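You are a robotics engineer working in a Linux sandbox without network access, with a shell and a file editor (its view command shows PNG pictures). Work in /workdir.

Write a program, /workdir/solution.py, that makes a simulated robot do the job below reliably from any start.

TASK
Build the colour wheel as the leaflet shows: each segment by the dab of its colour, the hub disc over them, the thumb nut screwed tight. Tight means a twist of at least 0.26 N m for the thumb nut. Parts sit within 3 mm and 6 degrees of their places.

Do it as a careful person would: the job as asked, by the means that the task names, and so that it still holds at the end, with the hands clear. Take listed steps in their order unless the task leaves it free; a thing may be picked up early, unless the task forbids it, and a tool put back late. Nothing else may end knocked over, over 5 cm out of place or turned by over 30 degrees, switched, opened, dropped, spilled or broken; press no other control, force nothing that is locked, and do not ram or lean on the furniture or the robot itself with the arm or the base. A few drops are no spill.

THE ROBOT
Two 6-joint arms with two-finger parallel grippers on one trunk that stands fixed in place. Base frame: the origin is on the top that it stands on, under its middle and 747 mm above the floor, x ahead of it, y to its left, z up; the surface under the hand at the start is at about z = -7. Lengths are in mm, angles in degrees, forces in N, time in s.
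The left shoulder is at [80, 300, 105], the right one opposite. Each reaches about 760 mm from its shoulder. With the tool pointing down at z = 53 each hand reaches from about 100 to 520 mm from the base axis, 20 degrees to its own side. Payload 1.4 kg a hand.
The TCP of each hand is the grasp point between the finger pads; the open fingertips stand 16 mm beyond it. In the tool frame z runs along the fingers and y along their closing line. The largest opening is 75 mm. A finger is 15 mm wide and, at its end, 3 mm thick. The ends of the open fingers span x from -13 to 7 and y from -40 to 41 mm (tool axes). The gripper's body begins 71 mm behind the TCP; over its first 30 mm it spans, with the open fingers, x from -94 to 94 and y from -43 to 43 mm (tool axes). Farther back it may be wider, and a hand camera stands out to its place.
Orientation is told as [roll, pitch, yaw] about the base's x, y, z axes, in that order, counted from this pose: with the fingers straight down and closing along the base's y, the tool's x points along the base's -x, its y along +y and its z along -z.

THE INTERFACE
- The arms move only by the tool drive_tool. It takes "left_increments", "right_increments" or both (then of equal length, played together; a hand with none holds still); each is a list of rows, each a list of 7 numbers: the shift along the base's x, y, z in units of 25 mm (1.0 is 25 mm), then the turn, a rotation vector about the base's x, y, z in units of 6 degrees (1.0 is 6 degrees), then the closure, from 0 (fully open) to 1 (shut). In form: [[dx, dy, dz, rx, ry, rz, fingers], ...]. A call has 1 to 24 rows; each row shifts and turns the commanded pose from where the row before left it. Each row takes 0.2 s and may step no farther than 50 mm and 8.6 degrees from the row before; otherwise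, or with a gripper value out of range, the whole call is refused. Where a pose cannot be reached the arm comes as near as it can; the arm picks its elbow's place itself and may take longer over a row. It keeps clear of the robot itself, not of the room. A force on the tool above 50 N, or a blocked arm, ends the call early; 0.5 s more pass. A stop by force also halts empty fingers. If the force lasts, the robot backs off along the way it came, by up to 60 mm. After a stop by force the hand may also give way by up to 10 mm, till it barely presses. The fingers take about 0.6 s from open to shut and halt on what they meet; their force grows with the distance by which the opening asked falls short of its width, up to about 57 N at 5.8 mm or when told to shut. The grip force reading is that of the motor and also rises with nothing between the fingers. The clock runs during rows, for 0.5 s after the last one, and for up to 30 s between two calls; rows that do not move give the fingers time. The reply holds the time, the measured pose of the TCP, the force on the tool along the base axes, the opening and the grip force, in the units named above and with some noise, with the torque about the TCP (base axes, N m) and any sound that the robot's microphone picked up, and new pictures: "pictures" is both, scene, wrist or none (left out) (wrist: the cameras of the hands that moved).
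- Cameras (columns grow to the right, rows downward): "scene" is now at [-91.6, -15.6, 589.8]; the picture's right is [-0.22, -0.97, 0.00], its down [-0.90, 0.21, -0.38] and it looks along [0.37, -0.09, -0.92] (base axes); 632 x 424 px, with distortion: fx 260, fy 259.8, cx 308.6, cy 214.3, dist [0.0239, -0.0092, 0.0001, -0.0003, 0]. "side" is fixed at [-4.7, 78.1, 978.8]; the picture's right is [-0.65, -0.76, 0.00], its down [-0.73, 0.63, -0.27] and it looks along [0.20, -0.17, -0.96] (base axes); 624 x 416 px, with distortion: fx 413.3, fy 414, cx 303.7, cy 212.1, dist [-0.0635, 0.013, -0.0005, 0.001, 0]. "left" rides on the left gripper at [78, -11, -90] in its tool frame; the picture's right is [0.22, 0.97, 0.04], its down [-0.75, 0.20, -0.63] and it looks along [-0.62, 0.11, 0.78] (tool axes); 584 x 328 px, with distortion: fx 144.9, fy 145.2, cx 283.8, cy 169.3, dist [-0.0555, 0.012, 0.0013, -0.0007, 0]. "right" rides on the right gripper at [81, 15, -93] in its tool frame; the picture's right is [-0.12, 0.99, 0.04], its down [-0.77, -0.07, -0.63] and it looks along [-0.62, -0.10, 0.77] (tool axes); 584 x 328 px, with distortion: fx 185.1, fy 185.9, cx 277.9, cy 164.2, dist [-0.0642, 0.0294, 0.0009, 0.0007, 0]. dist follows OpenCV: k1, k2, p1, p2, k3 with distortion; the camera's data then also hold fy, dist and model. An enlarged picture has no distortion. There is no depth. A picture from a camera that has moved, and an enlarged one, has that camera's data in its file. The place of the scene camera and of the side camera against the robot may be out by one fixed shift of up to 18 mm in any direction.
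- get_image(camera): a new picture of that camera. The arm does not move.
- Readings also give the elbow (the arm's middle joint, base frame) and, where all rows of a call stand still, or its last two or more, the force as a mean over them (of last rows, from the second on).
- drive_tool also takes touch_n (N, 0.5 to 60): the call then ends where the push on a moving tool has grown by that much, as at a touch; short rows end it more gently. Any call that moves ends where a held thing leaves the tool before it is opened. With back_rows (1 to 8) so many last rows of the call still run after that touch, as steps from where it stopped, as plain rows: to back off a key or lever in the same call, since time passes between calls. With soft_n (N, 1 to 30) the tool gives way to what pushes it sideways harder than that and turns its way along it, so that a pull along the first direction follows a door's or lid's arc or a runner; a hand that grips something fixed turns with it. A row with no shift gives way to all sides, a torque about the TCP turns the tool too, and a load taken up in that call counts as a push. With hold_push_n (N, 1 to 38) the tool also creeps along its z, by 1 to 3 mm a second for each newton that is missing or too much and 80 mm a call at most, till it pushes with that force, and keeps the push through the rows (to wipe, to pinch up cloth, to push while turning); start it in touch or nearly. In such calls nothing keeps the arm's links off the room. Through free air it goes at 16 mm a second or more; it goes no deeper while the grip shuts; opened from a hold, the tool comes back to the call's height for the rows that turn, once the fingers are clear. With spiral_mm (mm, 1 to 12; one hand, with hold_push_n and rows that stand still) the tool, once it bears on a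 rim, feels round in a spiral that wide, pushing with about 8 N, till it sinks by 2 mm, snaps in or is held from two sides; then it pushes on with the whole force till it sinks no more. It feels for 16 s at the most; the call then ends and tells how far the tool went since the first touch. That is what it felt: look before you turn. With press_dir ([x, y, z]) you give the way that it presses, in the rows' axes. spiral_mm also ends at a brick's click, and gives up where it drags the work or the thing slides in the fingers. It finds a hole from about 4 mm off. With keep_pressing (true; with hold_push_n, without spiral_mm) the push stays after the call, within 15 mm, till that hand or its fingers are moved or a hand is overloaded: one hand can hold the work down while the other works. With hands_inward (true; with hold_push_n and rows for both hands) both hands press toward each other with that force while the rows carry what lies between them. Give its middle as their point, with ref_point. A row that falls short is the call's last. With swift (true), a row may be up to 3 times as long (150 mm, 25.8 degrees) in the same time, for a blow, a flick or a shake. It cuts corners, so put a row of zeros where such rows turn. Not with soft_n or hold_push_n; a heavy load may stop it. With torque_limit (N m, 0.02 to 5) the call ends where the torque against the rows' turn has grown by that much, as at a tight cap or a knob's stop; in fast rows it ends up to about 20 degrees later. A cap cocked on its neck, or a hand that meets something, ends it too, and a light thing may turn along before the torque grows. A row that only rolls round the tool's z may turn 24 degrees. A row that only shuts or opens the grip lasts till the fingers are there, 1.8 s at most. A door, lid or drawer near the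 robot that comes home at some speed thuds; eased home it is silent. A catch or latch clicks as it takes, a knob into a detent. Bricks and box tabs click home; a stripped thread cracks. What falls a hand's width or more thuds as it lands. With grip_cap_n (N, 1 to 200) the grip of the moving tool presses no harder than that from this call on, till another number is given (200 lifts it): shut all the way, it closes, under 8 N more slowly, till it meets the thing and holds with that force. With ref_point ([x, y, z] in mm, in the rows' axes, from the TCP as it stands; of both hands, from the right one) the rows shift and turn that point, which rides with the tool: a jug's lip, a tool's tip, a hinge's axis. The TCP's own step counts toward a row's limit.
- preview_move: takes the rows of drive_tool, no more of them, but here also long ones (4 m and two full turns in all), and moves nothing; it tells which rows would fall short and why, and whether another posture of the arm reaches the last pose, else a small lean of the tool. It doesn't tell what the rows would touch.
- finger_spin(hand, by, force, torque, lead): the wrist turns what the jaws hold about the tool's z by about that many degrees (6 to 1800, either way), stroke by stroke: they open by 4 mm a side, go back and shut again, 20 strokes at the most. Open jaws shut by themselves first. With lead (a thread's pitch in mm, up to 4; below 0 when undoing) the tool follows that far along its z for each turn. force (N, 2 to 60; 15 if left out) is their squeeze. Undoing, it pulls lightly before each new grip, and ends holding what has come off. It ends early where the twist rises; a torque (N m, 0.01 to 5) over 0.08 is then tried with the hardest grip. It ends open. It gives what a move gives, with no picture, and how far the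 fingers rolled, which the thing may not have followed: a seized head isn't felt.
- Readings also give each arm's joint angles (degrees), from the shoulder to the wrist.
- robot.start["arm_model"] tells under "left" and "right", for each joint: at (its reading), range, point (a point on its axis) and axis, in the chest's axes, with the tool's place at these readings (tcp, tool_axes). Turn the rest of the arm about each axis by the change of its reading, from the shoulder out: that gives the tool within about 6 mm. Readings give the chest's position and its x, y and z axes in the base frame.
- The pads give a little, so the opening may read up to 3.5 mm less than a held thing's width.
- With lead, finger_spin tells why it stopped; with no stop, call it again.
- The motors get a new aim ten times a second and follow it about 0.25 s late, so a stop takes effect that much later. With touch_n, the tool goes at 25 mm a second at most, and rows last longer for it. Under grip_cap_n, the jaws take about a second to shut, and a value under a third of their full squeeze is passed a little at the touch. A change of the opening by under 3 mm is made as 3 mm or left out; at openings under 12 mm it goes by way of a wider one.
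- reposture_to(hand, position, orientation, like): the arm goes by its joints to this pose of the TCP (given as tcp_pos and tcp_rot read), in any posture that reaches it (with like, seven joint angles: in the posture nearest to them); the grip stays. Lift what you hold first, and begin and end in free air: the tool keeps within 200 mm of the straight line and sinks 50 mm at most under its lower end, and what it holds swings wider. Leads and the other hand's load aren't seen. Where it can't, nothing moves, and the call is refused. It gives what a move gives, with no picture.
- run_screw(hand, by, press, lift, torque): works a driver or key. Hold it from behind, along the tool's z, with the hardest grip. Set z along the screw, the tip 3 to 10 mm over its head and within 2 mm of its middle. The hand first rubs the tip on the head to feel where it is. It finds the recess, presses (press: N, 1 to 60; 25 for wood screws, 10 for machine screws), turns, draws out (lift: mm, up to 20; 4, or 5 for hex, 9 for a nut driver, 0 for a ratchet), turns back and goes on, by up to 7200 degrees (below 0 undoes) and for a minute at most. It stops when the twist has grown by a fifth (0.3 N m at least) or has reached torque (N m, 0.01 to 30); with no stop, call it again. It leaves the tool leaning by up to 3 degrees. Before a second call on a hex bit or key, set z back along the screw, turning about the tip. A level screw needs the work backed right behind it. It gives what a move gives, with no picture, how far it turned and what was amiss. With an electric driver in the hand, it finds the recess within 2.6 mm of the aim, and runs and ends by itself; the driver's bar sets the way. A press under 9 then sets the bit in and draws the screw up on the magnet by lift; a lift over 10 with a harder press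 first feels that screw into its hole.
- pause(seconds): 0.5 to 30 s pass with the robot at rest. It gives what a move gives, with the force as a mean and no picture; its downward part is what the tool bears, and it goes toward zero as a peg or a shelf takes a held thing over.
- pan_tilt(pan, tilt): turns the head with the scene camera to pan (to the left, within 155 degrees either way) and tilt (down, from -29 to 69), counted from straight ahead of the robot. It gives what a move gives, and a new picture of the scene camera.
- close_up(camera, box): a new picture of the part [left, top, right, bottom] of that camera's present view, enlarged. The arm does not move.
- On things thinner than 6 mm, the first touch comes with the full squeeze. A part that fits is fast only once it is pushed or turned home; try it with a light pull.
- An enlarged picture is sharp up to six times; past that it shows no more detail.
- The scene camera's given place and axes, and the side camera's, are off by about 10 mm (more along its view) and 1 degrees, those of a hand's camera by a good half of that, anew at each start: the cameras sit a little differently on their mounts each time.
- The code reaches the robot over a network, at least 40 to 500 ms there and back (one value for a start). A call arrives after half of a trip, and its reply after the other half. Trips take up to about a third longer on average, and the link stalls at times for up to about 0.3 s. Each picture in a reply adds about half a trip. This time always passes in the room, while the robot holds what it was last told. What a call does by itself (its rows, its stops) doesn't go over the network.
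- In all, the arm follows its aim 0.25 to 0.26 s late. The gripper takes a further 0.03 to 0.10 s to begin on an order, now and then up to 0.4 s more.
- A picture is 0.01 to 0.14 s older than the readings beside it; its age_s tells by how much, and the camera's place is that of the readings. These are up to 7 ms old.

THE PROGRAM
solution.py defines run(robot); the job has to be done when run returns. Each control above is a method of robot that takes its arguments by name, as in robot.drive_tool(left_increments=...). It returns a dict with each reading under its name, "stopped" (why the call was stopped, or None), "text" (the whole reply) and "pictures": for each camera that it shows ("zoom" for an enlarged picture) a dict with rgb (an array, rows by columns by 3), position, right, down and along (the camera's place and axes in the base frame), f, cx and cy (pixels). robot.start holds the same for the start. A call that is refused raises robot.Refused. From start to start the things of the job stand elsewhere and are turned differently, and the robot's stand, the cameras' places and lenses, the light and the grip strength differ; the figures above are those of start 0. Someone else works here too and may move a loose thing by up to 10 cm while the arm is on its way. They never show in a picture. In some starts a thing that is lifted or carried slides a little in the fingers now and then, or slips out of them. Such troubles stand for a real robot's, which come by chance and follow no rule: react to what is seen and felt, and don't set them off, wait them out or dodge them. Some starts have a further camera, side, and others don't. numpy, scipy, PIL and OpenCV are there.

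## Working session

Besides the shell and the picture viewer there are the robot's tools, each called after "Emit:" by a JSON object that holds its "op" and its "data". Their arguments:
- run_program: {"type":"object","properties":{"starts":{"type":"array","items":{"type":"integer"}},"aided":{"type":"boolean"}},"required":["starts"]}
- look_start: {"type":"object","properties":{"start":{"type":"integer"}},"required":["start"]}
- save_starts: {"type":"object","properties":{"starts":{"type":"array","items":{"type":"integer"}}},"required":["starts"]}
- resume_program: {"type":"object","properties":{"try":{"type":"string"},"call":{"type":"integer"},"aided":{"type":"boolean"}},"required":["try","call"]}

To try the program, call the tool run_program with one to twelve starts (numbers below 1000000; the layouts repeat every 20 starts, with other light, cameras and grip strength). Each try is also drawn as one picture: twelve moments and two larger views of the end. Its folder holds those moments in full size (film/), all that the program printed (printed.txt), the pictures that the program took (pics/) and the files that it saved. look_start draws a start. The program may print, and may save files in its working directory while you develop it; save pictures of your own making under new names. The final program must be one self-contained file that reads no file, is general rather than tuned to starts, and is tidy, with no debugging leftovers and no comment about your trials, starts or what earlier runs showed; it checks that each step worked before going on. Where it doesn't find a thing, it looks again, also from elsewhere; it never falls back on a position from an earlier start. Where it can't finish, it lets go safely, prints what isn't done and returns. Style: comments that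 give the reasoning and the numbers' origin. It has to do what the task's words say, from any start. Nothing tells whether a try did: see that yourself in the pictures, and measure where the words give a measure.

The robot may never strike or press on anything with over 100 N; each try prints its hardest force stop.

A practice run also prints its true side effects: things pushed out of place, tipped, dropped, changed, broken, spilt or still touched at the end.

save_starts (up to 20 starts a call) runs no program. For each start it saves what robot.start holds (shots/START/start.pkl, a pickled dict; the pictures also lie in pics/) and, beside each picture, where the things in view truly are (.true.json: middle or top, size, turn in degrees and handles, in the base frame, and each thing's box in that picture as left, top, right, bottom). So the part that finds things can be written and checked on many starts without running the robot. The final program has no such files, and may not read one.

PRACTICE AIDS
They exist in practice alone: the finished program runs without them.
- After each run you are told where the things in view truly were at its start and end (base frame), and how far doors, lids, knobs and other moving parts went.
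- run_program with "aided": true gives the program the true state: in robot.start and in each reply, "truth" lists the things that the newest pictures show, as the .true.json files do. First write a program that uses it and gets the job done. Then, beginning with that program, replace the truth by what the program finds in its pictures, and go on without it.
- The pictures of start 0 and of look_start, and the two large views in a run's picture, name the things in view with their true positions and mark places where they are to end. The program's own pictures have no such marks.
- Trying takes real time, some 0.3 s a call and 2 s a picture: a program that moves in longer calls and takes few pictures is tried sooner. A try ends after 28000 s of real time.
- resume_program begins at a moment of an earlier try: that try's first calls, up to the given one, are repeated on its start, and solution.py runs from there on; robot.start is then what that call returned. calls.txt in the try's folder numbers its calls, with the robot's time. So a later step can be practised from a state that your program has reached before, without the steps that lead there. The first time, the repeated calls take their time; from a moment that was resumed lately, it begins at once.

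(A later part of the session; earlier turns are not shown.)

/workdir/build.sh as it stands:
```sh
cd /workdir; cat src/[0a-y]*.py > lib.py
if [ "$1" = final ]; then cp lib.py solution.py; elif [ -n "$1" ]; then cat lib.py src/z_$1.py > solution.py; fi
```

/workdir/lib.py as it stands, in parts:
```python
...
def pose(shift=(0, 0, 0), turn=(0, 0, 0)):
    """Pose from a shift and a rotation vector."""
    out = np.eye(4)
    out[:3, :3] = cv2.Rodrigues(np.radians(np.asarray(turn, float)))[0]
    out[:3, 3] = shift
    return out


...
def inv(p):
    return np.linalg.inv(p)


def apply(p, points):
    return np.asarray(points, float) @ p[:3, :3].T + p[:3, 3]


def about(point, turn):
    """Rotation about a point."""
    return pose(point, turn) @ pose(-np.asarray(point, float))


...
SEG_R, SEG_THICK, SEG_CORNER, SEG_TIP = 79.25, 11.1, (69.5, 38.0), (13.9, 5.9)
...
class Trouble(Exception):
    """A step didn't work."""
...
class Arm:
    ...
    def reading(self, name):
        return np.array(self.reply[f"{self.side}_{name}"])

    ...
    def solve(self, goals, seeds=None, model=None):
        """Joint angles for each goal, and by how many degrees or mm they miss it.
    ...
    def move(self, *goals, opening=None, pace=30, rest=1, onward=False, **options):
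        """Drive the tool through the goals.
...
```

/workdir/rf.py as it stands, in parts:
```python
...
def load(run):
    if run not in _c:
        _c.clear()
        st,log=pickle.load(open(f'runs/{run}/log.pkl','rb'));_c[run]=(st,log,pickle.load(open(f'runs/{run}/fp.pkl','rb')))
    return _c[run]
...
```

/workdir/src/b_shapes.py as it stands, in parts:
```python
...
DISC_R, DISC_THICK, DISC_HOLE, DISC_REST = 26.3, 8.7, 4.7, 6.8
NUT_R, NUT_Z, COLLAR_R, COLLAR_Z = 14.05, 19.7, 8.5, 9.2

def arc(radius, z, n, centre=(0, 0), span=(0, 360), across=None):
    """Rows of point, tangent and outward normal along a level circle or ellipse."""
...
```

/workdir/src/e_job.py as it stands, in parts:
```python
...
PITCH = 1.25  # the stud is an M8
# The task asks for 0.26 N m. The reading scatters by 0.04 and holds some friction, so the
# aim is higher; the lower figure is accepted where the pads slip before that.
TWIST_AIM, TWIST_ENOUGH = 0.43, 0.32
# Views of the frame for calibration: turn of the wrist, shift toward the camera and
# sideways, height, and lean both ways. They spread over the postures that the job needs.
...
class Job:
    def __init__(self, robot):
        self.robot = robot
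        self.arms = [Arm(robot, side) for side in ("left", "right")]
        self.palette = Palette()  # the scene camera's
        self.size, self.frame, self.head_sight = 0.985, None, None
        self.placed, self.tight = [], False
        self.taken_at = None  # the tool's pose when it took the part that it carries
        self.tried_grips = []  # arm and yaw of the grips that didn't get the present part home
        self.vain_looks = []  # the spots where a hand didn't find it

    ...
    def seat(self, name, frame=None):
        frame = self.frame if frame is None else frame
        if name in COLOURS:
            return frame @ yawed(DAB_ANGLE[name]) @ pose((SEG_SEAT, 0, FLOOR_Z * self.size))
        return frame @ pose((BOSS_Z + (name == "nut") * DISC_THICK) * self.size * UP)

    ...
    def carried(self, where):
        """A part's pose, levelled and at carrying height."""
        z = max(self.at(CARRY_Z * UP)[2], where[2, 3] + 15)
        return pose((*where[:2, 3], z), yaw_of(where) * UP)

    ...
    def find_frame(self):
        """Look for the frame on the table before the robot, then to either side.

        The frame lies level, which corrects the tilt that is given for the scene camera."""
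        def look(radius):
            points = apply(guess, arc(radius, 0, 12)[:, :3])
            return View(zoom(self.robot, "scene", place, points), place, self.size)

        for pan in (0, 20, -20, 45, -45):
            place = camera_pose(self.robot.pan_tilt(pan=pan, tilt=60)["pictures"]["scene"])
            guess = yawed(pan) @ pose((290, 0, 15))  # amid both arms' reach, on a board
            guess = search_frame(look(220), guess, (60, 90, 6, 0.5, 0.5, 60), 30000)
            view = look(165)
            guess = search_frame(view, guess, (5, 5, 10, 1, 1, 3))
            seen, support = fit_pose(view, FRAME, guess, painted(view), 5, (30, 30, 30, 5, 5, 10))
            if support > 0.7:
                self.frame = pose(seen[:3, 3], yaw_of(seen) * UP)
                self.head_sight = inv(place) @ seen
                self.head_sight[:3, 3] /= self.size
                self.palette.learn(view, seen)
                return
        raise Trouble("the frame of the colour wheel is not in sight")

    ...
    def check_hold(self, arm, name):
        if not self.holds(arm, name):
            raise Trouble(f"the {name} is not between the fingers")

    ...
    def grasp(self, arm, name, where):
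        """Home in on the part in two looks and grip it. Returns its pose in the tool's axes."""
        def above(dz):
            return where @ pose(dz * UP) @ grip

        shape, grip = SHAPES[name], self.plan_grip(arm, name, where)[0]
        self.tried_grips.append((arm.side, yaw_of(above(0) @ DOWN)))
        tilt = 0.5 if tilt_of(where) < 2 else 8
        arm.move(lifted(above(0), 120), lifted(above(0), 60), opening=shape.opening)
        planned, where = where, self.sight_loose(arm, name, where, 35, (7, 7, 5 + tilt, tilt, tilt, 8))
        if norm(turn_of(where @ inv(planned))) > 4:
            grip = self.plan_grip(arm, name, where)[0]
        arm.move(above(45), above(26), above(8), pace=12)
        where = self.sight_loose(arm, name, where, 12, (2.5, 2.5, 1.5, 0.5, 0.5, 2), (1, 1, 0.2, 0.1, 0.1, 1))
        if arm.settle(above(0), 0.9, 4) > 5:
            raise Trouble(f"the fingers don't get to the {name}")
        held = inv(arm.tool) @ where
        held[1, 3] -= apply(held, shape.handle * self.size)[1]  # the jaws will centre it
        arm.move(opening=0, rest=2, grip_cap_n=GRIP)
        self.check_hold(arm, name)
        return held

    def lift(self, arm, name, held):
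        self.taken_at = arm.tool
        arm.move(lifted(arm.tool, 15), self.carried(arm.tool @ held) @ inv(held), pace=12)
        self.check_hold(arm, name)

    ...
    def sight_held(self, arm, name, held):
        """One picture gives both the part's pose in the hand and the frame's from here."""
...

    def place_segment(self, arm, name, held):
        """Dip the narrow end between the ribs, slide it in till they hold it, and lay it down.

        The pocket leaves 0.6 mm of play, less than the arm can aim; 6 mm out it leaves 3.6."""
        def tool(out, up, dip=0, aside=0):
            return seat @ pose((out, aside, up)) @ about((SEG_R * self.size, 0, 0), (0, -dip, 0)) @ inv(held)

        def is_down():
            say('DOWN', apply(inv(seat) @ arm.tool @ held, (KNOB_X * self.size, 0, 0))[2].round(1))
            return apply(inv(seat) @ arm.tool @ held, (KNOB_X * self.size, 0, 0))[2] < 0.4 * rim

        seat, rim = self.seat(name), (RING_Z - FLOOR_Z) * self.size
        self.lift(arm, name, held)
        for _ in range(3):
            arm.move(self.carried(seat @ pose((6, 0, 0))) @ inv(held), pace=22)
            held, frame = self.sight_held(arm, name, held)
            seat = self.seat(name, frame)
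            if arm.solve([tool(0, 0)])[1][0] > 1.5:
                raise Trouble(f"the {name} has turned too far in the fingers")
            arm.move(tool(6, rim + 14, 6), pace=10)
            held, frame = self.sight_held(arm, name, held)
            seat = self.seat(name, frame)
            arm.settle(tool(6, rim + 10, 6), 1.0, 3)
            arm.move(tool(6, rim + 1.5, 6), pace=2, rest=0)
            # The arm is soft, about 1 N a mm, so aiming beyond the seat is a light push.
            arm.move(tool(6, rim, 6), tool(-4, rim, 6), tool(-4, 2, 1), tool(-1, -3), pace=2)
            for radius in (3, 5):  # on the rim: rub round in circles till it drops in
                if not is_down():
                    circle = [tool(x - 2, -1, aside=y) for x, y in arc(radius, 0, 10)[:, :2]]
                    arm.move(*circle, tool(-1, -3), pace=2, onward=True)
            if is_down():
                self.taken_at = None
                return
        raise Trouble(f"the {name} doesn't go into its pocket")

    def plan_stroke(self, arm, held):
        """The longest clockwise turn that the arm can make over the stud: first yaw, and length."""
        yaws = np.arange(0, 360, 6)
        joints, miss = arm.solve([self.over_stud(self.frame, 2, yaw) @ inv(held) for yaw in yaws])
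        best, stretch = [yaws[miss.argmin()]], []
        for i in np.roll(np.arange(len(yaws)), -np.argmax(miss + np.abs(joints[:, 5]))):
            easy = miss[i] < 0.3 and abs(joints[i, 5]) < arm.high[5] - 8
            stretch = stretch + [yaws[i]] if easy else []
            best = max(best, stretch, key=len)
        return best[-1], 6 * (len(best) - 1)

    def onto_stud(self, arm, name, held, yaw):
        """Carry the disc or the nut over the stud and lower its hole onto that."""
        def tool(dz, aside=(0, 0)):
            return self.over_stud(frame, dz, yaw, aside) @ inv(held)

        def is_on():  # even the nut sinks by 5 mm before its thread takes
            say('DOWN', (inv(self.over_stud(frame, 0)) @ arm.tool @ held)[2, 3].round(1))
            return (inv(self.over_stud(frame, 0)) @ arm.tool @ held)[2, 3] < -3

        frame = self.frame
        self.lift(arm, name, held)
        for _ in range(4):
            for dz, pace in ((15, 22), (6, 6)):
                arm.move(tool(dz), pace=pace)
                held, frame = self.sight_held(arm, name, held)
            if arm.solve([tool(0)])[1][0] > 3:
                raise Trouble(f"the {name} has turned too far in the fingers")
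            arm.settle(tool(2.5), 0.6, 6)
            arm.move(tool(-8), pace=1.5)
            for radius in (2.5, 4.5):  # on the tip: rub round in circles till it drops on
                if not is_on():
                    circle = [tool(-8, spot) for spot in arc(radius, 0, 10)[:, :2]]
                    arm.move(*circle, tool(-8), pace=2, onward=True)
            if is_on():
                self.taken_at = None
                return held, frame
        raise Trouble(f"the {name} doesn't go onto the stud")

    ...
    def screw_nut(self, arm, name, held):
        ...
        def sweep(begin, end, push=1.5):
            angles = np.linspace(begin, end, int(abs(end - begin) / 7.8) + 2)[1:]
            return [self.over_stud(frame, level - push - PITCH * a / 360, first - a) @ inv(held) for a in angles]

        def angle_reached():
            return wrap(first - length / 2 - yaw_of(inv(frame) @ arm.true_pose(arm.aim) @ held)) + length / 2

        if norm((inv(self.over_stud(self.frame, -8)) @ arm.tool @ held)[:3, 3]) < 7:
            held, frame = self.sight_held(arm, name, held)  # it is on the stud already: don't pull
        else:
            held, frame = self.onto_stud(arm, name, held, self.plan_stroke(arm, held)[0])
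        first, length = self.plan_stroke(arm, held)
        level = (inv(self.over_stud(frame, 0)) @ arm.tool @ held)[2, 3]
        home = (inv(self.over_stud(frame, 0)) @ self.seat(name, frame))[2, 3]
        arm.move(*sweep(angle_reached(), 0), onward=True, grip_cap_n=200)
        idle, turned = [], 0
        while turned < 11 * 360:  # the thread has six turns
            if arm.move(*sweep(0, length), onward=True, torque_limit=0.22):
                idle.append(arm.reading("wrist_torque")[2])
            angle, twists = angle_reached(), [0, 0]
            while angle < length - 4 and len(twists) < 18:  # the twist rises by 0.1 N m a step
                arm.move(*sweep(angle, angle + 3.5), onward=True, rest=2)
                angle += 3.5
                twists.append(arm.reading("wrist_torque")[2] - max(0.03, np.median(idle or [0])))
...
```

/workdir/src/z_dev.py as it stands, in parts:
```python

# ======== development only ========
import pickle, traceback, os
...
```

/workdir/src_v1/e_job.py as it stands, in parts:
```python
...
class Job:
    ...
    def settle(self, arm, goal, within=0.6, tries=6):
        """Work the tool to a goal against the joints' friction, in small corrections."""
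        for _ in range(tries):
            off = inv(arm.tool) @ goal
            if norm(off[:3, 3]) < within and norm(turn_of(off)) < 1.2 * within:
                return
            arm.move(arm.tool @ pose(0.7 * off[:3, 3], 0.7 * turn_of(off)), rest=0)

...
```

View /tmp/a.png

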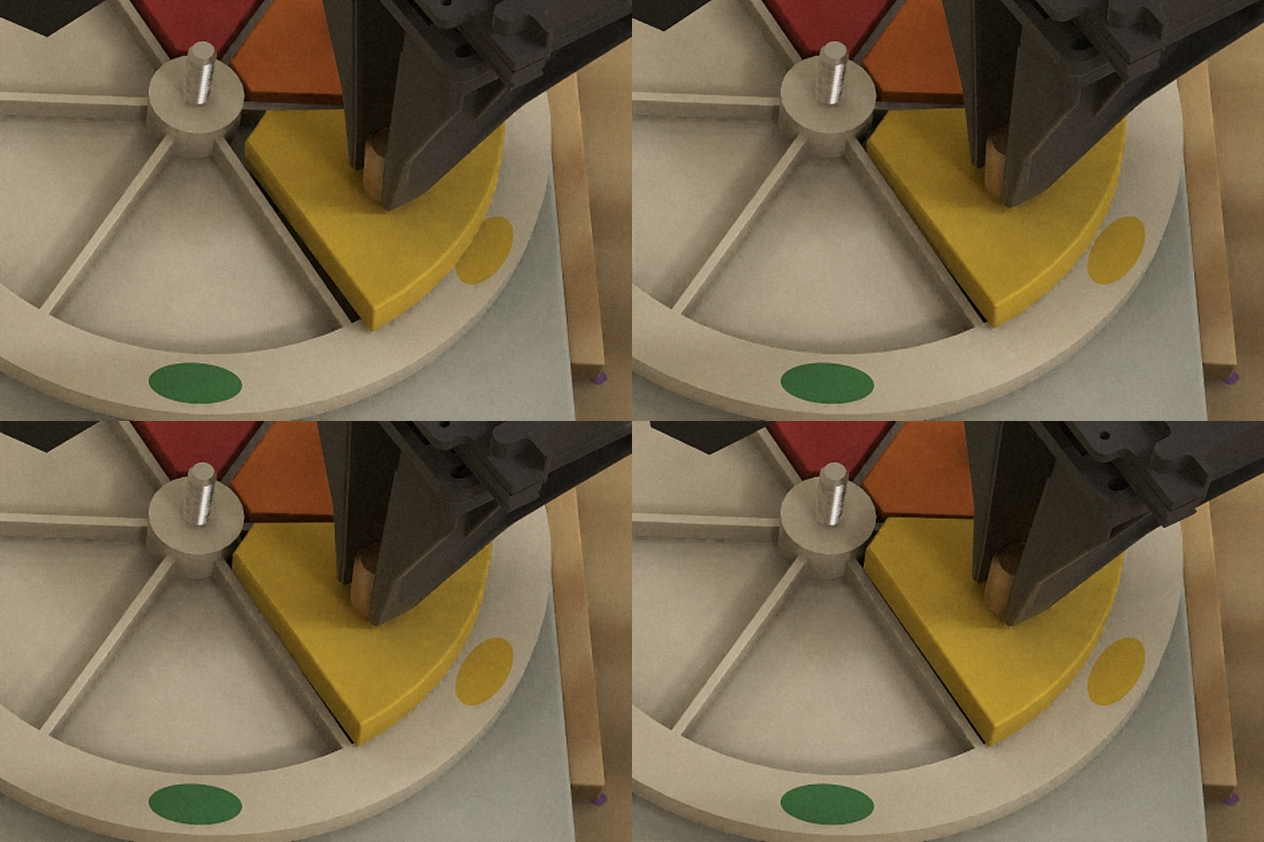

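```bash
cd /workdir && cat > state.py <<'EOF'
# state.py run call method [code]: solution.py that goes on from the entry of that method after that call
import sys,pickle,base64,subprocess,zlib
run,call,meth=sys.argv[1],int(sys.argv[2]),sys.argv[3]
code=sys.argv[4] if len(sys.argv)>4 else 'getattr(job, meth)(*args)'
src=open(f'runs/{run}/solution.py').read().split('# ======== development only')[0]
G={'say':lambda *a:None};exec(src,G)
st,log=pickle.load(open(f'runs/{run}/log.pkl','rb'));n=[0]
class Fake:
    start=st;Refused=KeyError
    def __getattr__(s,k):
        def f(**kw):
            assert log[n[0]][0]==k,(n,k);n[0]+=1;return log[n[0]-1][2]
        return f
class Got(BaseException):pass
f0=getattr(G['Job'],meth)
def hook(job,*a):
    if n[0]>=call: raise Got(job,a)
    return f0(job,*a)
setattr(G['Job'],meth,hook)
try:G['run'](Fake())
except Got as g: job,args=g.args
def plain(o): return {k:(v.samples if k=='palette' else v) for k,v in vars(o).items() if k not in('robot','arms','reply')}
import numpy as np
st2={k:v for k,v in st.items() if k!='truth'};st2['pictures']={c:{**p,'rgb':np.zeros_like(p['rgb'])} for c,p in st['pictures'].items()}
blob=base64.b64encode(zlib.compress(pickle.dumps((st2,plain(job),[plain(a) for a in job.arms],[('arm',job.arms.index(a)) if isinstance(a,G['Arm']) else a for a in args]))))
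subprocess.run(['sh','build.sh','dev'])
open('solution.py','a').write(f'''
def _run(robot):
    import base64, zlib
    st, J, A, args = pickle.loads(zlib.decompress(base64.b64decode({blob!r})))
    now, robot.start = robot.start, st
    job = Job(robot); JOB[0] = job; meth = {meth!r}
    for o, d in zip([job] + job.arms, [J] + A):
        o.palette.samples = d.pop('palette'); vars(o).update(d)
    for a in job.arms:
        if a.side + '_opening' in now: a.reply = now
    args = [job.arms[a[1]] if isinstance(a, tuple) and a[0] == 'arm' else a for a in args]
    {code}
''')
print('resume at call',n[0])
EOF
python3 - <<'EOF'
p='src/e_job.py';s=open(p).read()
a=s.index('        def is_down():');b=s.index('        seat, rim = self.seat(name)')
s=s[:a]+'''        def height():  # of the wide end's underside
            say('DOWN', apply(inv(seat) @ arm.tool @ held, (SEG_R * self.size, 0, 0))[2].round(1), p6(inv(seat) @ arm.tool @ held))
            return apply(inv(seat) @ arm.tool @ held, (SEG_R * self.size, 0, 0))[2]

'''+s[b:]
a=s.index('            # The arm is soft, about 1 N a mm');b=s.index('                self.taken_at = None\n                return\n')
s=s[:a]+'''            # The arm is soft, under 1 N a mm, so aiming beyond the seat is a light push.
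            arm.move(tool(6, rim, 6), tool(-6, rim, 6), tool(-6, 1, 3), pace=2)
            for push in (9, 12):
                if height() > 0.7 * rim:  # still on the ring: wiggle it in with a firmer push
                    wiggle = [tool(-push, rim, 5, aside) for aside in (5, -5, 0)]
                    arm.move(*wiggle, tool(-push, 1, 3), pace=2, onward=True)
            arm.move(tool(-1, -3), pace=2, onward=True)
            if height() < 0.4 * rim:
'''+s[b:]
open(p,'w').write(s)
EOF
time python3 state.py 013_start41 90 place_segment
```

```text
resume at call 90
real	0m7.243s
user	0m9.134s
sys	0m0.219s
```

Emit:
{"op": "resume_program", "data": {"try": "013_start41", "call": 90, "aided": true}}

```text
start 41: the program ran to its end; ended at 146 s after 13 calls; force stops 0; side effects: segment yellow is still touched; picture: runs/015_start41/film.png
truly, at the start (base frame, mm): red segment middle [330.0, 199.0, 31.0], turned -140.0 degrees; orange segment middle [358.0, -269.0, 31.0], turned 95.0 degrees; yellow segment middle [257.0, -347.0, 31.0], turned -107.0 degrees; green segment middle [390.0, 95.0, 31.0], turned -130.0 degrees; blue segment middle [250.0, 126.0, 31.0], turned 150.0 degrees; purple segment middle [256.0, -246.0, 31.0], turned -20.0 degrees; hub disc middle [440.0, 173.0, 27.0], turned -154.0 degrees; thumb nut middle [404.0, -350.0, 26.0], turned 177.0 degrees; colour wheel work board middle [338.0, -80.0, 13.0], turned -94.0 degrees; colour wheel frame middle [309.0, -78.0, 41.0], turned -94.0 degrees; round wax brush middle [645.0, -452.0, 75.0], turned -39.0 degrees; colour wheel leaflet middle [619.0, -93.0, 126.0], turned -99.0 degrees
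truly, at the end (base frame, mm): red segment middle [356.0, -82.0, 48.0], turned -94.0 degrees; orange segment middle [329.0, -120.0, 48.0], turned -154.0 degrees; yellow segment middle [282.0, -116.0, 49.0], turned 146.0 degrees; green segment middle [390.0, 95.0, 31.0], turned -130.0 degrees; blue segment middle [250.0, 126.0, 31.0], turned 150.0 degrees; purple segment middle [256.0, -246.0, 31.0], turned -20.0 degrees; hub disc middle [440.0, 173.0, 27.0], turned -154.0 degrees; thumb nut middle [404.0, -350.0, 26.0], turned 177.0 degrees; colour wheel frame middle [309.0, -78.0, 41.0], turned -94.0 degrees; colour wheel work board middle [338.0, -80.0, 13.0], turned -94.0 degrees; colour wheel leaflet middle [619.0, -93.0, 126.0], turned -99.0 degrees
```

```bash
cd /workdir && cut -c1-150 runs/015_start41/trace.txt | uniq | tail -22
```

```text
[0] place_segment yellow right
[0] lift yellow right
[1]    move r 2 [ 0.6  0.1 -2. ] [ 0.2  0.5 -0. ] F [ 0.  -0.3 -0.9] T [-2  0  2] op 12.8 35.4 q46 [ 73. -50.] True
[2]    move r 1 [-1.  -2.7  0.5] [-0.6  0.5 -0.2] F [-1.1 -1.1 -0.5] T [-2 -1  0] op 12.8 35.0 q46 [74. 92.] True
[3]   part Segment 0.99 held [-0.8 -0.  15.7] from start [ 0.4  0.  -0.3] [-0.   1.   0.4]
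[3]   frame 1.00 [-0.4  0.8  0.1][-0.1 -0.   0.1]
[4]    move r 1 [-1.   0.   0.8] [ 0.1  0.3 -0.2] F [-0.2 -1.  -0.7] T [ 3  0 -1] op 12.8 35.0 q46 [73. 95.] True
[5]   part Segment 1.00 held [-0.7  0.1 15.6] from start [ 0.1  0.1 -0.1] [-0.   0.5  0. ]
[5]   frame 1.00 [-0.6 -0.2 -0.3][-0.3  0.   0. ]
[6]    move r 1 [0.1 0.6 2.2] [ 0.  -0.2  0.2] F [-0.5 -1.3 -0.5] T [ 3  0 -1] op 12.8 35.6 q46 [72. 95.] True
[7]    move r 1 [0.7 0.7 0.1] [ 0.3 -0.1  0.1] F [ 0.9 -0.1  0.6] T [-1  2  3] op 12.8 35.4 q46 [72. 95.] True
[8]    move r 1 [-0.4 -1.2 -0.8] [-0.3  0.  -0. ] F [-1.1 -0.9 -1.4] T [ 4 -1  0] op 12.8 35.8 q46 [72. 95.] True
[9]    move r 1 [0.6 1.5 1.9] [-0.1 -0.1  0. ] F [0.3 0.2 0.5] T [ 4  3 -1] op 12.8 35.5 q46 [70. 95.] True
[10]    move r 3 [-4.5 -4.7  7.2] [-0.9  1.2  0.2] F [ 0.8 -0.1  7.6] T [-6 24 -2] op 12.8 35.5 q46 [69. 95.] True
[10] DOWN 8.8 [ 1.4 -1.7  2.7][-0.5 -4.4  0.3]
[11]    move r 4 [-3.5 -5.8  4. ] [-1.5  0.7  0.1] F [ 0.4 -0.4  6.5] T [ 8 -5 -4] op 12.8 34.7 q46 [68. 95.] True
[11] DOWN 5.7 [-1.2  0.3 -0.7][ 0.3 -4.6  0.1]
[12]    move r 4 [-5.  -8.   4.2] [-1.6  1.3  0.3] F [-0.1 -1.5  4.9] T [ 5 -4 -3] op 12.5 35.0 q46 [69. 95.] True
[13]    move r 1 [ 1.3 -0.2  3.5] [ 0.  -0.4  0.1] F [1.8 0.4 2.4] T [-2 11  4] op 12.5 35.3 q46 [62. 94.] True
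[13] DOWN 0.4 [-1.7  1.2  0.8][0.3 0.2 0.1]
```

```bash
cd /workdir && python3 - <<'EOF'
p='src/e_job.py';s=open(p).read()
a=s.index('    def place_segment(');b=s.index('    def plan_stroke')
s=s[:a]+'''    def place_segment(self, arm, name, held):
        """Dip the narrow end between the ribs, slide it in till they hold it, and lay it down.

        The pocket leaves 0.6 mm of play, less than the arm can aim; 6 mm out it leaves 3.6.
        Dipped by 9 degrees with its tip on the floor, the wide end clears the ring by 2 mm."""
        def tool(out, up, dip=9, aside=0):
            return seat @ pose((out, aside, up)) @ about((SEG_TIP[0], 0, 0), (0, -dip, 0)) @ inv(held)

        def is_down():
            say('DOWN', apply(inv(seat) @ arm.tool @ held, (SEG_R, 0, 0))[2].round(1), p6(inv(seat) @ arm.tool @ held))
            ends = apply(inv(seat) @ arm.tool @ held, [(SEG_TIP[0], 0, 0), (SEG_R, 0, 0)])
            return ends[:, 2].max() < (RING_Z - FLOOR_Z) / 2

        seat = self.seat(name)
        self.lift(arm, name, held)
        for _ in range(3):
            arm.move(self.carried(seat @ pose((6, 0, 0))) @ inv(held), pace=22)
            held, frame = self.sight_held(arm, name, held)
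            seat = self.seat(name, frame)
            if arm.solve([tool(0, 0, dip=0)])[1][0] > 1.5:
                raise Trouble(f"the {name} has turned too far in the fingers")
            arm.move(tool(6, 17), pace=10)
            held, frame = self.sight_held(arm, name, held)
            seat = self.seat(name, frame)
            arm.settle(tool(6, 12), 1.0, 3)
            arm.move(tool(6, 1.5), pace=2, rest=0)
            # The arm is soft, under 1 N a mm, so aiming beyond the seat is a light push.
            arm.move(tool(-6, -1), tool(-6, -2, dip=0), pace=2)
            for push in (9, 12):
                if not is_down():  # caught on a rim: wiggle it in with a firmer push
                    wiggle = [tool(-push, -1, aside=aside) for aside in (5, -5, 0)]
                    arm.move(*wiggle, tool(-push, -3, dip=0), pace=2, onward=True)
            arm.move(tool(-1, -3, dip=0), pace=2, onward=True)
            if is_down():
                self.taken_at = None
                return
        raise Trouble(f"the {name} doesn't go into its pocket")

'''+s[b:]
open(p,'w').write(s)
EOF
python3 state.py 013_start41 90 place_segment "job.place_segment(*args); job.let_go(*args[:2]); job.placed.append('yellow'); [job.fit_part(c) for c in COLOURS[3:]]"
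```

```text
resume at call 90
```

Emit:
{"op": "resume_program", "data": {"try": "013_start41", "call": 90, "aided": true}}

```text
start 41: the program ran to its end; ended at 245 s after 90 calls; force stops 0; side effects: none; picture: runs/016_start41/film.png
truly, at the start (base frame, mm): red segment middle [330.0, 199.0, 31.0], turned -140.0 degrees; orange segment middle [358.0, -269.0, 31.0], turned 95.0 degrees; yellow segment middle [257.0, -347.0, 31.0], turned -107.0 degrees; green segment middle [390.0, 95.0, 31.0], turned -130.0 degrees; blue segment middle [250.0, 126.0, 31.0], turned 150.0 degrees; purple segment middle [256.0, -246.0, 31.0], turned -20.0 degrees; hub disc middle [440.0, 173.0, 27.0], turned -154.0 degrees; thumb nut middle [404.0, -350.0, 26.0], turned 177.0 degrees; colour wheel work board middle [338.0, -80.0, 13.0], turned -94.0 degrees; colour wheel frame middle [309.0, -78.0, 41.0], turned -94.0 degrees; round wax brush middle [645.0, -452.0, 75.0], turned -39.0 degrees; colour wheel leaflet middle [619.0, -93.0, 126.0], turned -99.0 degrees
truly, at the end (base frame, mm): red segment middle [356.0, -82.0, 48.0], turned -94.0 degrees; orange segment middle [329.0, -120.0, 48.0], turned -154.0 degrees; yellow segment middle [282.0, -117.0, 48.0], turned 146.0 degrees; green segment middle [263.0, -75.0, 48.0], turned 86.0 degrees; blue segment middle [288.0, -36.0, 48.0], turned 26.0 degrees; purple segment middle [335.0, -40.0, 48.0], turned -34.0 degrees; hub disc middle [440.0, 173.0, 27.0], turned -154.0 degrees; thumb nut middle [404.0, -350.0, 26.0], turned 177.0 degrees; colour wheel frame middle [309.0, -78.0, 41.0], turned -94.0 degrees; colour wheel work board middle [338.0, -80.0, 13.0], turned -94.0 degrees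; round wax brush middle [645.0, -452.0, 75.0], turned -39.0 degrees
```

```bash
cd /workdir && grep -B1 DOWN runs/016_start41/trace.txt | cut -c1-130 | uniq; for r in 36 41; do echo; sed -n '/screw_nut nut/,$p' runs/013_start$r/trace.txt | cut -c1-135 | uniq | sed -n 5,34p; done
```

```text
[10]    move r 2 [-1.9 -3.6  3.4] [-1. -0.  0.] F [-1.1 -0.1  4. ] T [ 0 -3  2] op 12.8 35.4 q46 [63. 94.] True
[10] DOWN 1.8 [-1.5  0.7  0.7][ 0.6 -0.8  0. ]
[11]    move r 1 [ 0.4 -0.3  3.9] [-0.4 -0.7 -0. ] F [0.6 1.  3.2] T [-6 11 -1] op 12.8 34.7 q46 [62. 94.] True
[11] DOWN 0.9 [-1.   1.   0.9][ 0.8  0.  -0. ]
--
[35]    move l 2 [-4.4 -0.7  3.7] [-0.4  0.9 -0.1] F [ 0.1 -2.4  3.8] T [ 3 -3 -3] op 12.8 35.8 q46 [ 73. -64.] True
[35] DOWN 2.1 [-1.2  1.2  0.9][ 0.5 -0.9 -0.1]
[36]    move l 1 [-0.2 -1.1  4.3] [-0.7  0.5 -0.1] F [ 1.4 -1.2  2.6] T [ 3  2 -5] op 12.8 35.8 q46 [ 72. -64.] True
[36] DOWN 1.5 [-0.7  1.6  0.9][ 0.8 -0.5 -0.1]
--
[59]    move l 2 [-1.   2.9  3.3] [ 0.4 -0.2  0.4] F [-2.2  1.8  2.2] T [ 0 -2 -2] op 12.8 32.2 q46 [ 68. -94.] True
[59] DOWN 1.4 [-2.8 -0.9  1. ][-0.4 -0.3  0.4]
[60]    move l 1 [ 1.1 -0.7  4.6] [-0.4 -0.6  0.4] F [-0.3 -0.7  2.4] T [ 2 13 -1] op 12.8 31.7 q46 [ 66. -94.] True
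[60] DOWN 1.3 [-2.4 -1.3  2.2][-0.3  0.6  0.4]
--
[85]    move r 2 [1.2 3.3 2.4] [ 1.  -0.2  0. ] F [-3.1 -1.   0. ] T [-2 -5 -1] op 12.8 39.1 q46 [68. 70.] True
[85] DOWN 0.8 [-2.1  1.  -0.5][ 0.4 -1.   0. ]
[86]    move r 1 [-1.1  0.7  3.1] [0.7 0.1 0.1] F [ 0.2 -0.6 -0.1] T [ 2 -3  2] op 12.8 38.6 q46 [69. 70.] True
[86] DOWN 0.3 [-0.8  1.4 -0.5][ 0.5 -0.5  0.1]

[218]    move r 1 [ 0.8 -3.4  4.3] [ 0.5  0.6 -0.4] F [-1.3 -1.2 -1.8] T [ 2 -3 -2] op 26.3 38.0 q46 [ 73. -97.] True
[219]   part Nut 0.91 held [-2.1 -0.1 15.3] from start [-0.3 -0.1 -0.7] [0. 0. 0.]
[219]   frame 0.99 [-0.4  0.9  0.1][0.1 0.1 0.1]
[220]    move r 1 [0.1 0.5 1.9] [-0.1  0.3  0.4] F [-0.2 -1.8 -0.4] T [-1  0  6] op 26.3 37.7 q46 [ 71. -98.] True
[221]   part Nut 0.93 held [-2.1 -0.  15. ] from start [ 0.1  0.1 -0.3] [ 0.  -0.3  0. ]
[221]   frame 0.99 [-0.4  0.9 -0. ][0.2 0.  0.1]
[222]    move r 1 [-0.9 -0.2 -3.4] [-0.   0.   0.3] F [3.3 2.4 1.2] T [-5  4  6] op 26.3 38.5 q46 [ 69. -97.] True
[223]    move r 1 [0.2 0.  0.1] [-0.   0.1  0. ] F [-0.4 -0.7 -0.9] T [2 1 2] op 26.3 38.5 q46 [ 69. -97.] True
[224]    move r 1 [-0.2  0.8  5.4] [ 0.4 -0.3 -0.1] F [-0.7 -2.4 -0.2] T [ 1 -1  2] op 26.3 38.4 q46 [ 67. -97.] True
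[224] DOWN -2.6
[225]    move r 11 [-0.1  1.   5.6] [ 0.5 -0.7 -0.2] F [-0.4  0.7  2.2] T [-3  4 -1] op 26.3 38.3 q46 [ 67. -96.] True
[225] DOWN -2.4
[227]    move r 11 [ 0.9 -0.5  2.2] [-0.2 -0.7 -0.1] F [-1.  -0.6 -0.2] T [ 3 -5 -4] op 25.9 38.2 q46 [ 67. -97.] True
[227] DOWN -5.9
[228]    move r 1 [ 0.6 -0.2  1.6] [-0.3 -0.8  0. ] F [-0.4 -1.3 -1.2] T [-1  1  1] op 25.9 49.9 q46 [ 67. -97.] True
[230]    move r 27 [-0.4  0.8  1.6] [0.3 0.6 0.2] F [0.8 0.6 1. ] T [-2  6  3] op 25.9 50.2 q46 [68. 99.] True
[231]    move r 0 F [-0.4  0.  -1. ] T [-1  0 -1] op 42.2 0.1 q46 [68. 99.] True
[233]    move r 27 [0.4 0.3 2.1] [-0.4 -0.5 -0.3] F [ 0.2  1.7 -0.3] T [-3  0 -1] op 42.2 0.1 q46 [ 68. -96.] True
[234]    move r 1 [-0.1  0.2 -1.2] [-0.3 -0.3 -0.2] F [0.7 1.3 0.7] T [-3  1  3] op 42.2 0.0 q46 [ 67. -96.] True
[235]    move r 0 F [ 1.2  0.1 -0.2] T [-9  4  0] op 26.3 49.9 q46 [ 67. -97.] True
[237]    move r 27 [-1.2  0.5  0.6] [-1.   0.3  1.1] F [-4.1 -1.7 -0.6] T [ 33 -55  -4] op 26.6 50.1 q46 [68. 99.] True
[238]    move r 0 F [-0.3  0.2  0.4] T [ 0 -1 -1] op 42.5 0.0 q46 [68. 99.] True
[240]    move r 27 [ 1.3 -0.1 -0.3] [-0.   0.4 -0.1] F [ 0.1 -0.1 -0.5] T [1 3 1] op 42.5 0.1 q46 [ 67. -97.] True
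[241]    move r 0 F [ 0.  -0.6  0.9] T [-11   5  -3] op 25.9 50.5 q46 [ 67. -97.] True
[243]    move r 27 [-1.3  1.5  1.1] [-0.4  0.8  1. ] F [0.7 0.8 0.9] T [-5  4  7] op 25.9 49.8 q46 [68. 99.] True
[244]    move r 0 F [1.5 0.  0.4] T [ 2 -2  1] op 42.2 0.1 q46 [68. 99.] True
[246]    move r 27 [-0.7  1.2 -0.6] [ 0.1 -0.1  0.2] F [0.3 2.3 0.6] T [-3  1 -4] op 42.2 0.1 q46 [ 67. -97.] True
[247]    move r 0 F [-2.  -0.9  0.1] T [ 1 -3 -1] op 26.3 50.2 q46 [ 67. -97.] True
[249]    move r 27 [-0.5  0.3  0.9] [-0.4  0.6  0.8] F [-0.9  0.5 -0.6] T [  2 -11   4] op 26.3 50.2 q46 [68. 99.] True
[250]    move r 0 F [0.8 1.  0.3] T [ 2 -1 -1] op 42.2 0.0 q46 [68. 99.] True

[331]    move r 1 [-0.9 -1.5  1.9] [ 0.3  0.5 -0.3] F [ 2.6  0.9 -0.3] T [ 2 -1 -4] op 27.3 34.9 q46 [ 72. -98.] True
[332]   part Nut 1.00 held [-0.6  0.1 14.9] from start [1.2 0.1 1. ] [ 0.  -0.6  0. ]
[332]   frame 0.98 [ 0.1  0.4 -0.1][ 0.   0.1 -0. ]
[333]    move r 1 [-0.6  0.9  3.3] [ 0.1 -0.   0.2] F [2.  1.6 0.6] T [ 0 -1  2] op 27.3 34.3 q46 [ 70. -98.] True
[334]   part Nut 0.98 held [-0.7  0.2 15. ] from start [-0.   0.1  0.1] [ 0.  -0.6  0. ]
[334]   frame 1.00 [ 0.2  1.  -0. ][ 0.1  0.  -0. ]
[335]    move r 1 [ 0.2  0.  -0.1] [0.  0.3 0.1] F [ 0.8  0.  -0.2] T [ 0 -3  4] op 27.3 34.5 q46 [ 69. -98.] True
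[336]    move r 1 [-0.2 -1.1 -0.5] [-0.3 -0.1 -0.4] F [1.2 2.4 0.1] T [-2  2 -2] op 27.3 34.2 q46 [ 68. -97.] True
[337]    move r 1 [-0.9 -0.4 -0.8] [-0.2  0.1 -0. ] F [ 0.6 -0.4  0.2] T [-2  0  1] op 27.3 33.9 q46 [ 68. -97.] True
[338]    move r 1 [ 0.1  0.5 -0.6] [-0.1 -0.1  0.3] F [ 0.9  0.2 -0.9] T [ 1  0 -3] op 27.3 33.8 q46 [ 68. -98.] True
[339]    move r 1 [ 0.1  0.3 -0.6] [-0.  -0.1  0.1] F [ 0.2  0.2 -0.6] T [-2 -1 -2] op 27.3 34.5 q46 [ 68. -98.] True
[340]    move r 1 [ 0.1 -0.2 -0.6] [-0.  -0.1 -0.1] F [ 1.   1.  -0.5] T [-3  0  2] op 27.3 33.9 q46 [ 68. -97.] True
[341]    move r 1 [-0.   0.8  7.6] [ 0.5 -0.6 -0.3] F [0.4 0.3 4.1] T [-2  4  1] op 27.3 34.2 q46 [ 67. -97.] True
[341] DOWN -0.4
[342]    move r 11 [0.4 0.3 7.6] [ 0.6 -0.6  0.1] F [-0.1 -0.6  3. ] T [-2  6  0] op 27.3 34.3 q46 [ 67. -98.] True
[342] DOWN -0.4
[344]    move r 11 [ 3.4 -0.1  7.6] [ 0.4 -1.1 -0. ] F [0.2 0.3 1.6] T [-1  2  1] op 27.3 33.6 q46 [ 66. -98.] True
[344] DOWN -0.4
[345]    move r 1 [-3.7  0.4 -5.1] [0.1 0.7 0.1] F [-0.3 -1.  -1.1] T [-2 -1  2] op 27.3 34.2 q46 [ 70. -97.] True
[346]   part Nut 1.00 held [-0.9  0.2 15.2] from start [-0.1  0.   0.1] [ 0.  -0.3  0. ]
[346]   frame 1.00 [-0.1  0.5 -0.3][ 0.   0.2 -0.1]
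[347]    move r 1 [-1.1  0.9  0.8] [-0.   0.6  0.1] F [ 0.3  0.3 -0.3] T [ 0 -2 -4] op 27.3 33.8 q46 [ 70. -97.] True
[348]   part Nut 1.00 held [-0.9  0.2 15.2] from start [-0.   0.   0.1] [ 0.  -0.2 -0. ]
[348]   frame 1.00 [ 0.4  0.2 -0.2][-0.   0.1 -0.1]
[349]    move r 1 [-0.4  1.2 -0.3] [ 0.3  0.3 -0. ] F [1.4 1.3 0.5] T [ 0 -3 -2] op 27.3 34.1 q46 [ 69. -97.] True
[350]    move r 1 [ 0.  -0.3 -0.9] [-0.4  0.   0.1] F [1.5 0.8 1.1] T [-3  5  0] op 27.3 34.9 q46 [ 69. -97.] True
[351]    move r 1 [ 0.1 -1.3 -1.5] [-0.1  0.2 -0. ] F [-0.4 -0.4 -1. ] T [ 2 -3 -4] op 27.3 34.2 q46 [ 68. -97.] True
[352]    move r 1 [-0.5  0.3 -1.2] [-0.1  0.1  0.1] F [ 0.1 -0.5 -1.2] T [ 1  2 -3] op 27.3 34.2 q46 [ 68. -97.] True
[353]    move r 1 [ 0.1 -0.2 -0.9] [-0.2 -0.   0.1] F [-0.3  0.  -0.8] T [ 0  3 -3] op 27.3 34.1 q46 [ 68. -97.] True
[354]    move r 1 [ 0.   0.5 -0. ] [-0.  -0.1  0.1] F [ 0.9 -0.8 -1.1] T [0 0 1] op 27.3 33.8 q46 [ 68. -97.] True
```

```bash
cd /workdir && python3 - <<'EOF'
import pickle
st,log=pickle.load(open('runs/013_start41/log.pkl','rb'))
for x in log[333][2]['truth']:
    if x['name'] in('thumb nut','colour wheel frame'):print(x)
EOF
```

```text
{'name': 'thumb nut', 'centre': [308.0, -76.0, 85.0], 'size': [28.0, 28.0, 20.0], 'yaw': -22.0, 'tilt': 2, 'foot_top_z': [74.0, 96.0]}
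{'name': 'colour wheel frame', 'centre': [309.0, -77.0, 41.0], 'size': [200.0, 200.0, 50.0], 'yaw': -94.0, 'tilt': 0, 'foot_top_z': [16.0, 66.0]}
```

```bash
cd /workdir && sed -i "s/\['middle'\]/['centre']/g; s/Pool(4)/Pool(2)/" s13.py && time python3 s13.py 013
```

```text
start11 [ 0.5  0.2 -1.1] [-0.8  0.4 -2. ]
start17 [-0.3 -0.6  0. ] [-0.8 -0.6 -1.2] or18 ye6
start32 [ 1.1 -0.1 -0.3] [-0.2 -0.5 -1.1]
start36 [-0.4  0.1 -0.8] [-0.1 -0.6 -3.1]
start40 [ 0.6  0.2 -0.4] [ 0.   0.1 -2. ]
start41 [-0.6 -0.  -0.4] [-1.2  0.1 -0.6] re12
start42 [0.1 0.1 0.2] [-0.4  0.3 -0.9] nu6
start43 [ 0.2  0.5 -0.8] [ 0.  -0.1 -2.6] or6
start44 [-0.2 -0.1 -0.4] [-0.4  0.3 -1.8] re12 or18 di6
start45 [-0.6 -0.3 -0.1] [ 0.1  0.1 -1.9]
start47 [ 1.  -0.2 -0.5] [-0.9 -0.  -2.2]
start6 [-0.1  0.1 -0.4] [-0.3  0.1 -2. ]
disc 24 [ 0.1 -0.  -0.4] [0.6 0.3 0.4]
nut 28 [-0.5 -0.  -1.7] [0.5 0.4 0.7]
real	1m50.840s
user	3m31.394s
sys	0m2.221s
```

```bash
cd /workdir && python3 - <<'EOF'
p='src/b_shapes.py';s=open(p).read()
s=s.replace("NUT_R, NUT_Z, COLLAR_R, COLLAR_Z = 14.05, 19.7, 8.5, 9.2","NUT_R, NUT_Z, COLLAR_R, COLLAR_Z = 14.3, 17.6, 8.5, 7.1  # NUT_Z: the head's upper edge")
open(p,'w').write(s)
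p='src/e_job.py';s=open(p).read()
a=s.index('# The task asks for 0.26');b=s.index('# Views of the frame for')
s=s[:a]+'''# The task asks for 0.26 N m. The reading scatters by 0.04 and holds some friction, so the
# first aim is well above that. Each time the pads slip short of one, the next one counts.
TWIST_AIMS = (0.43, 0.37, 0.32, 0.29)
'''+s[b:]
s=s.replace('''        def is_on():  # even the nut sinks by 5 mm before its thread takes''','''        def is_on():  # even the nut sinks by over 3 mm before its thread takes''').replace("[2, 3] < -3\n","[2, 3] < -1.8\n")
a=s.index('            arm.move(tool(-8), pace=1.5)');b=s.index('            if is_on():\n                self.taken_at')
s=s[:a]+'''            arm.move(tool(-9), pace=1.5)
            if not is_on():  # on the tip: rub round in a spiral, so that it drops on
                spots = arc(1, 0, 27, span=(0, 1080))[:, :2] * np.linspace(2, 6.5, 27)[:, None]
                arm.move(*[tool(-6, spot) for spot in spots], tool(-9), pace=2.5, onward=True)
'''+s[b:]
a=s.index('        idle, turned = [], 0');b=s.index('            self.check_hold(arm, name)\n            turned')
s=s[:a]+'''        idle, turned, aims = [], 0, list(TWIST_AIMS)
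        while aims and turned < 11 * 360:  # the thread has six turns
            if arm.move(*sweep(0, length), onward=True, torque_limit=0.22):
                idle.append(arm.reading("wrist_torque")[2])
            angle, twists = angle_reached(), [0]
            # The twist rises by 0.1 N m a step. The head has twelve flats, so pads that
            # slip have done their best after some 45 degrees.
            while angle < length - 4 and len(twists) < 14:
                arm.move(*sweep(angle, angle + 3.5), onward=True, rest=2)
                angle += 3.5
                twists.append(arm.reading("wrist_torque")[2] - max(0.03, np.median(idle or [0])))
                say('TWIST', round(turned + angle), np.round(twists[-1], 2))
                if np.mean(twists[-2:]) > aims[0]:
                    self.tight = True
                    return
            if len(twists) == 14 and max(twists) > 0.2:
                aims.pop(0)
'''+s[b:]
open(p,'w').write(s)
EOF
sh build.sh dev && python3 -c "import solution"
```

```text
(no output)
```

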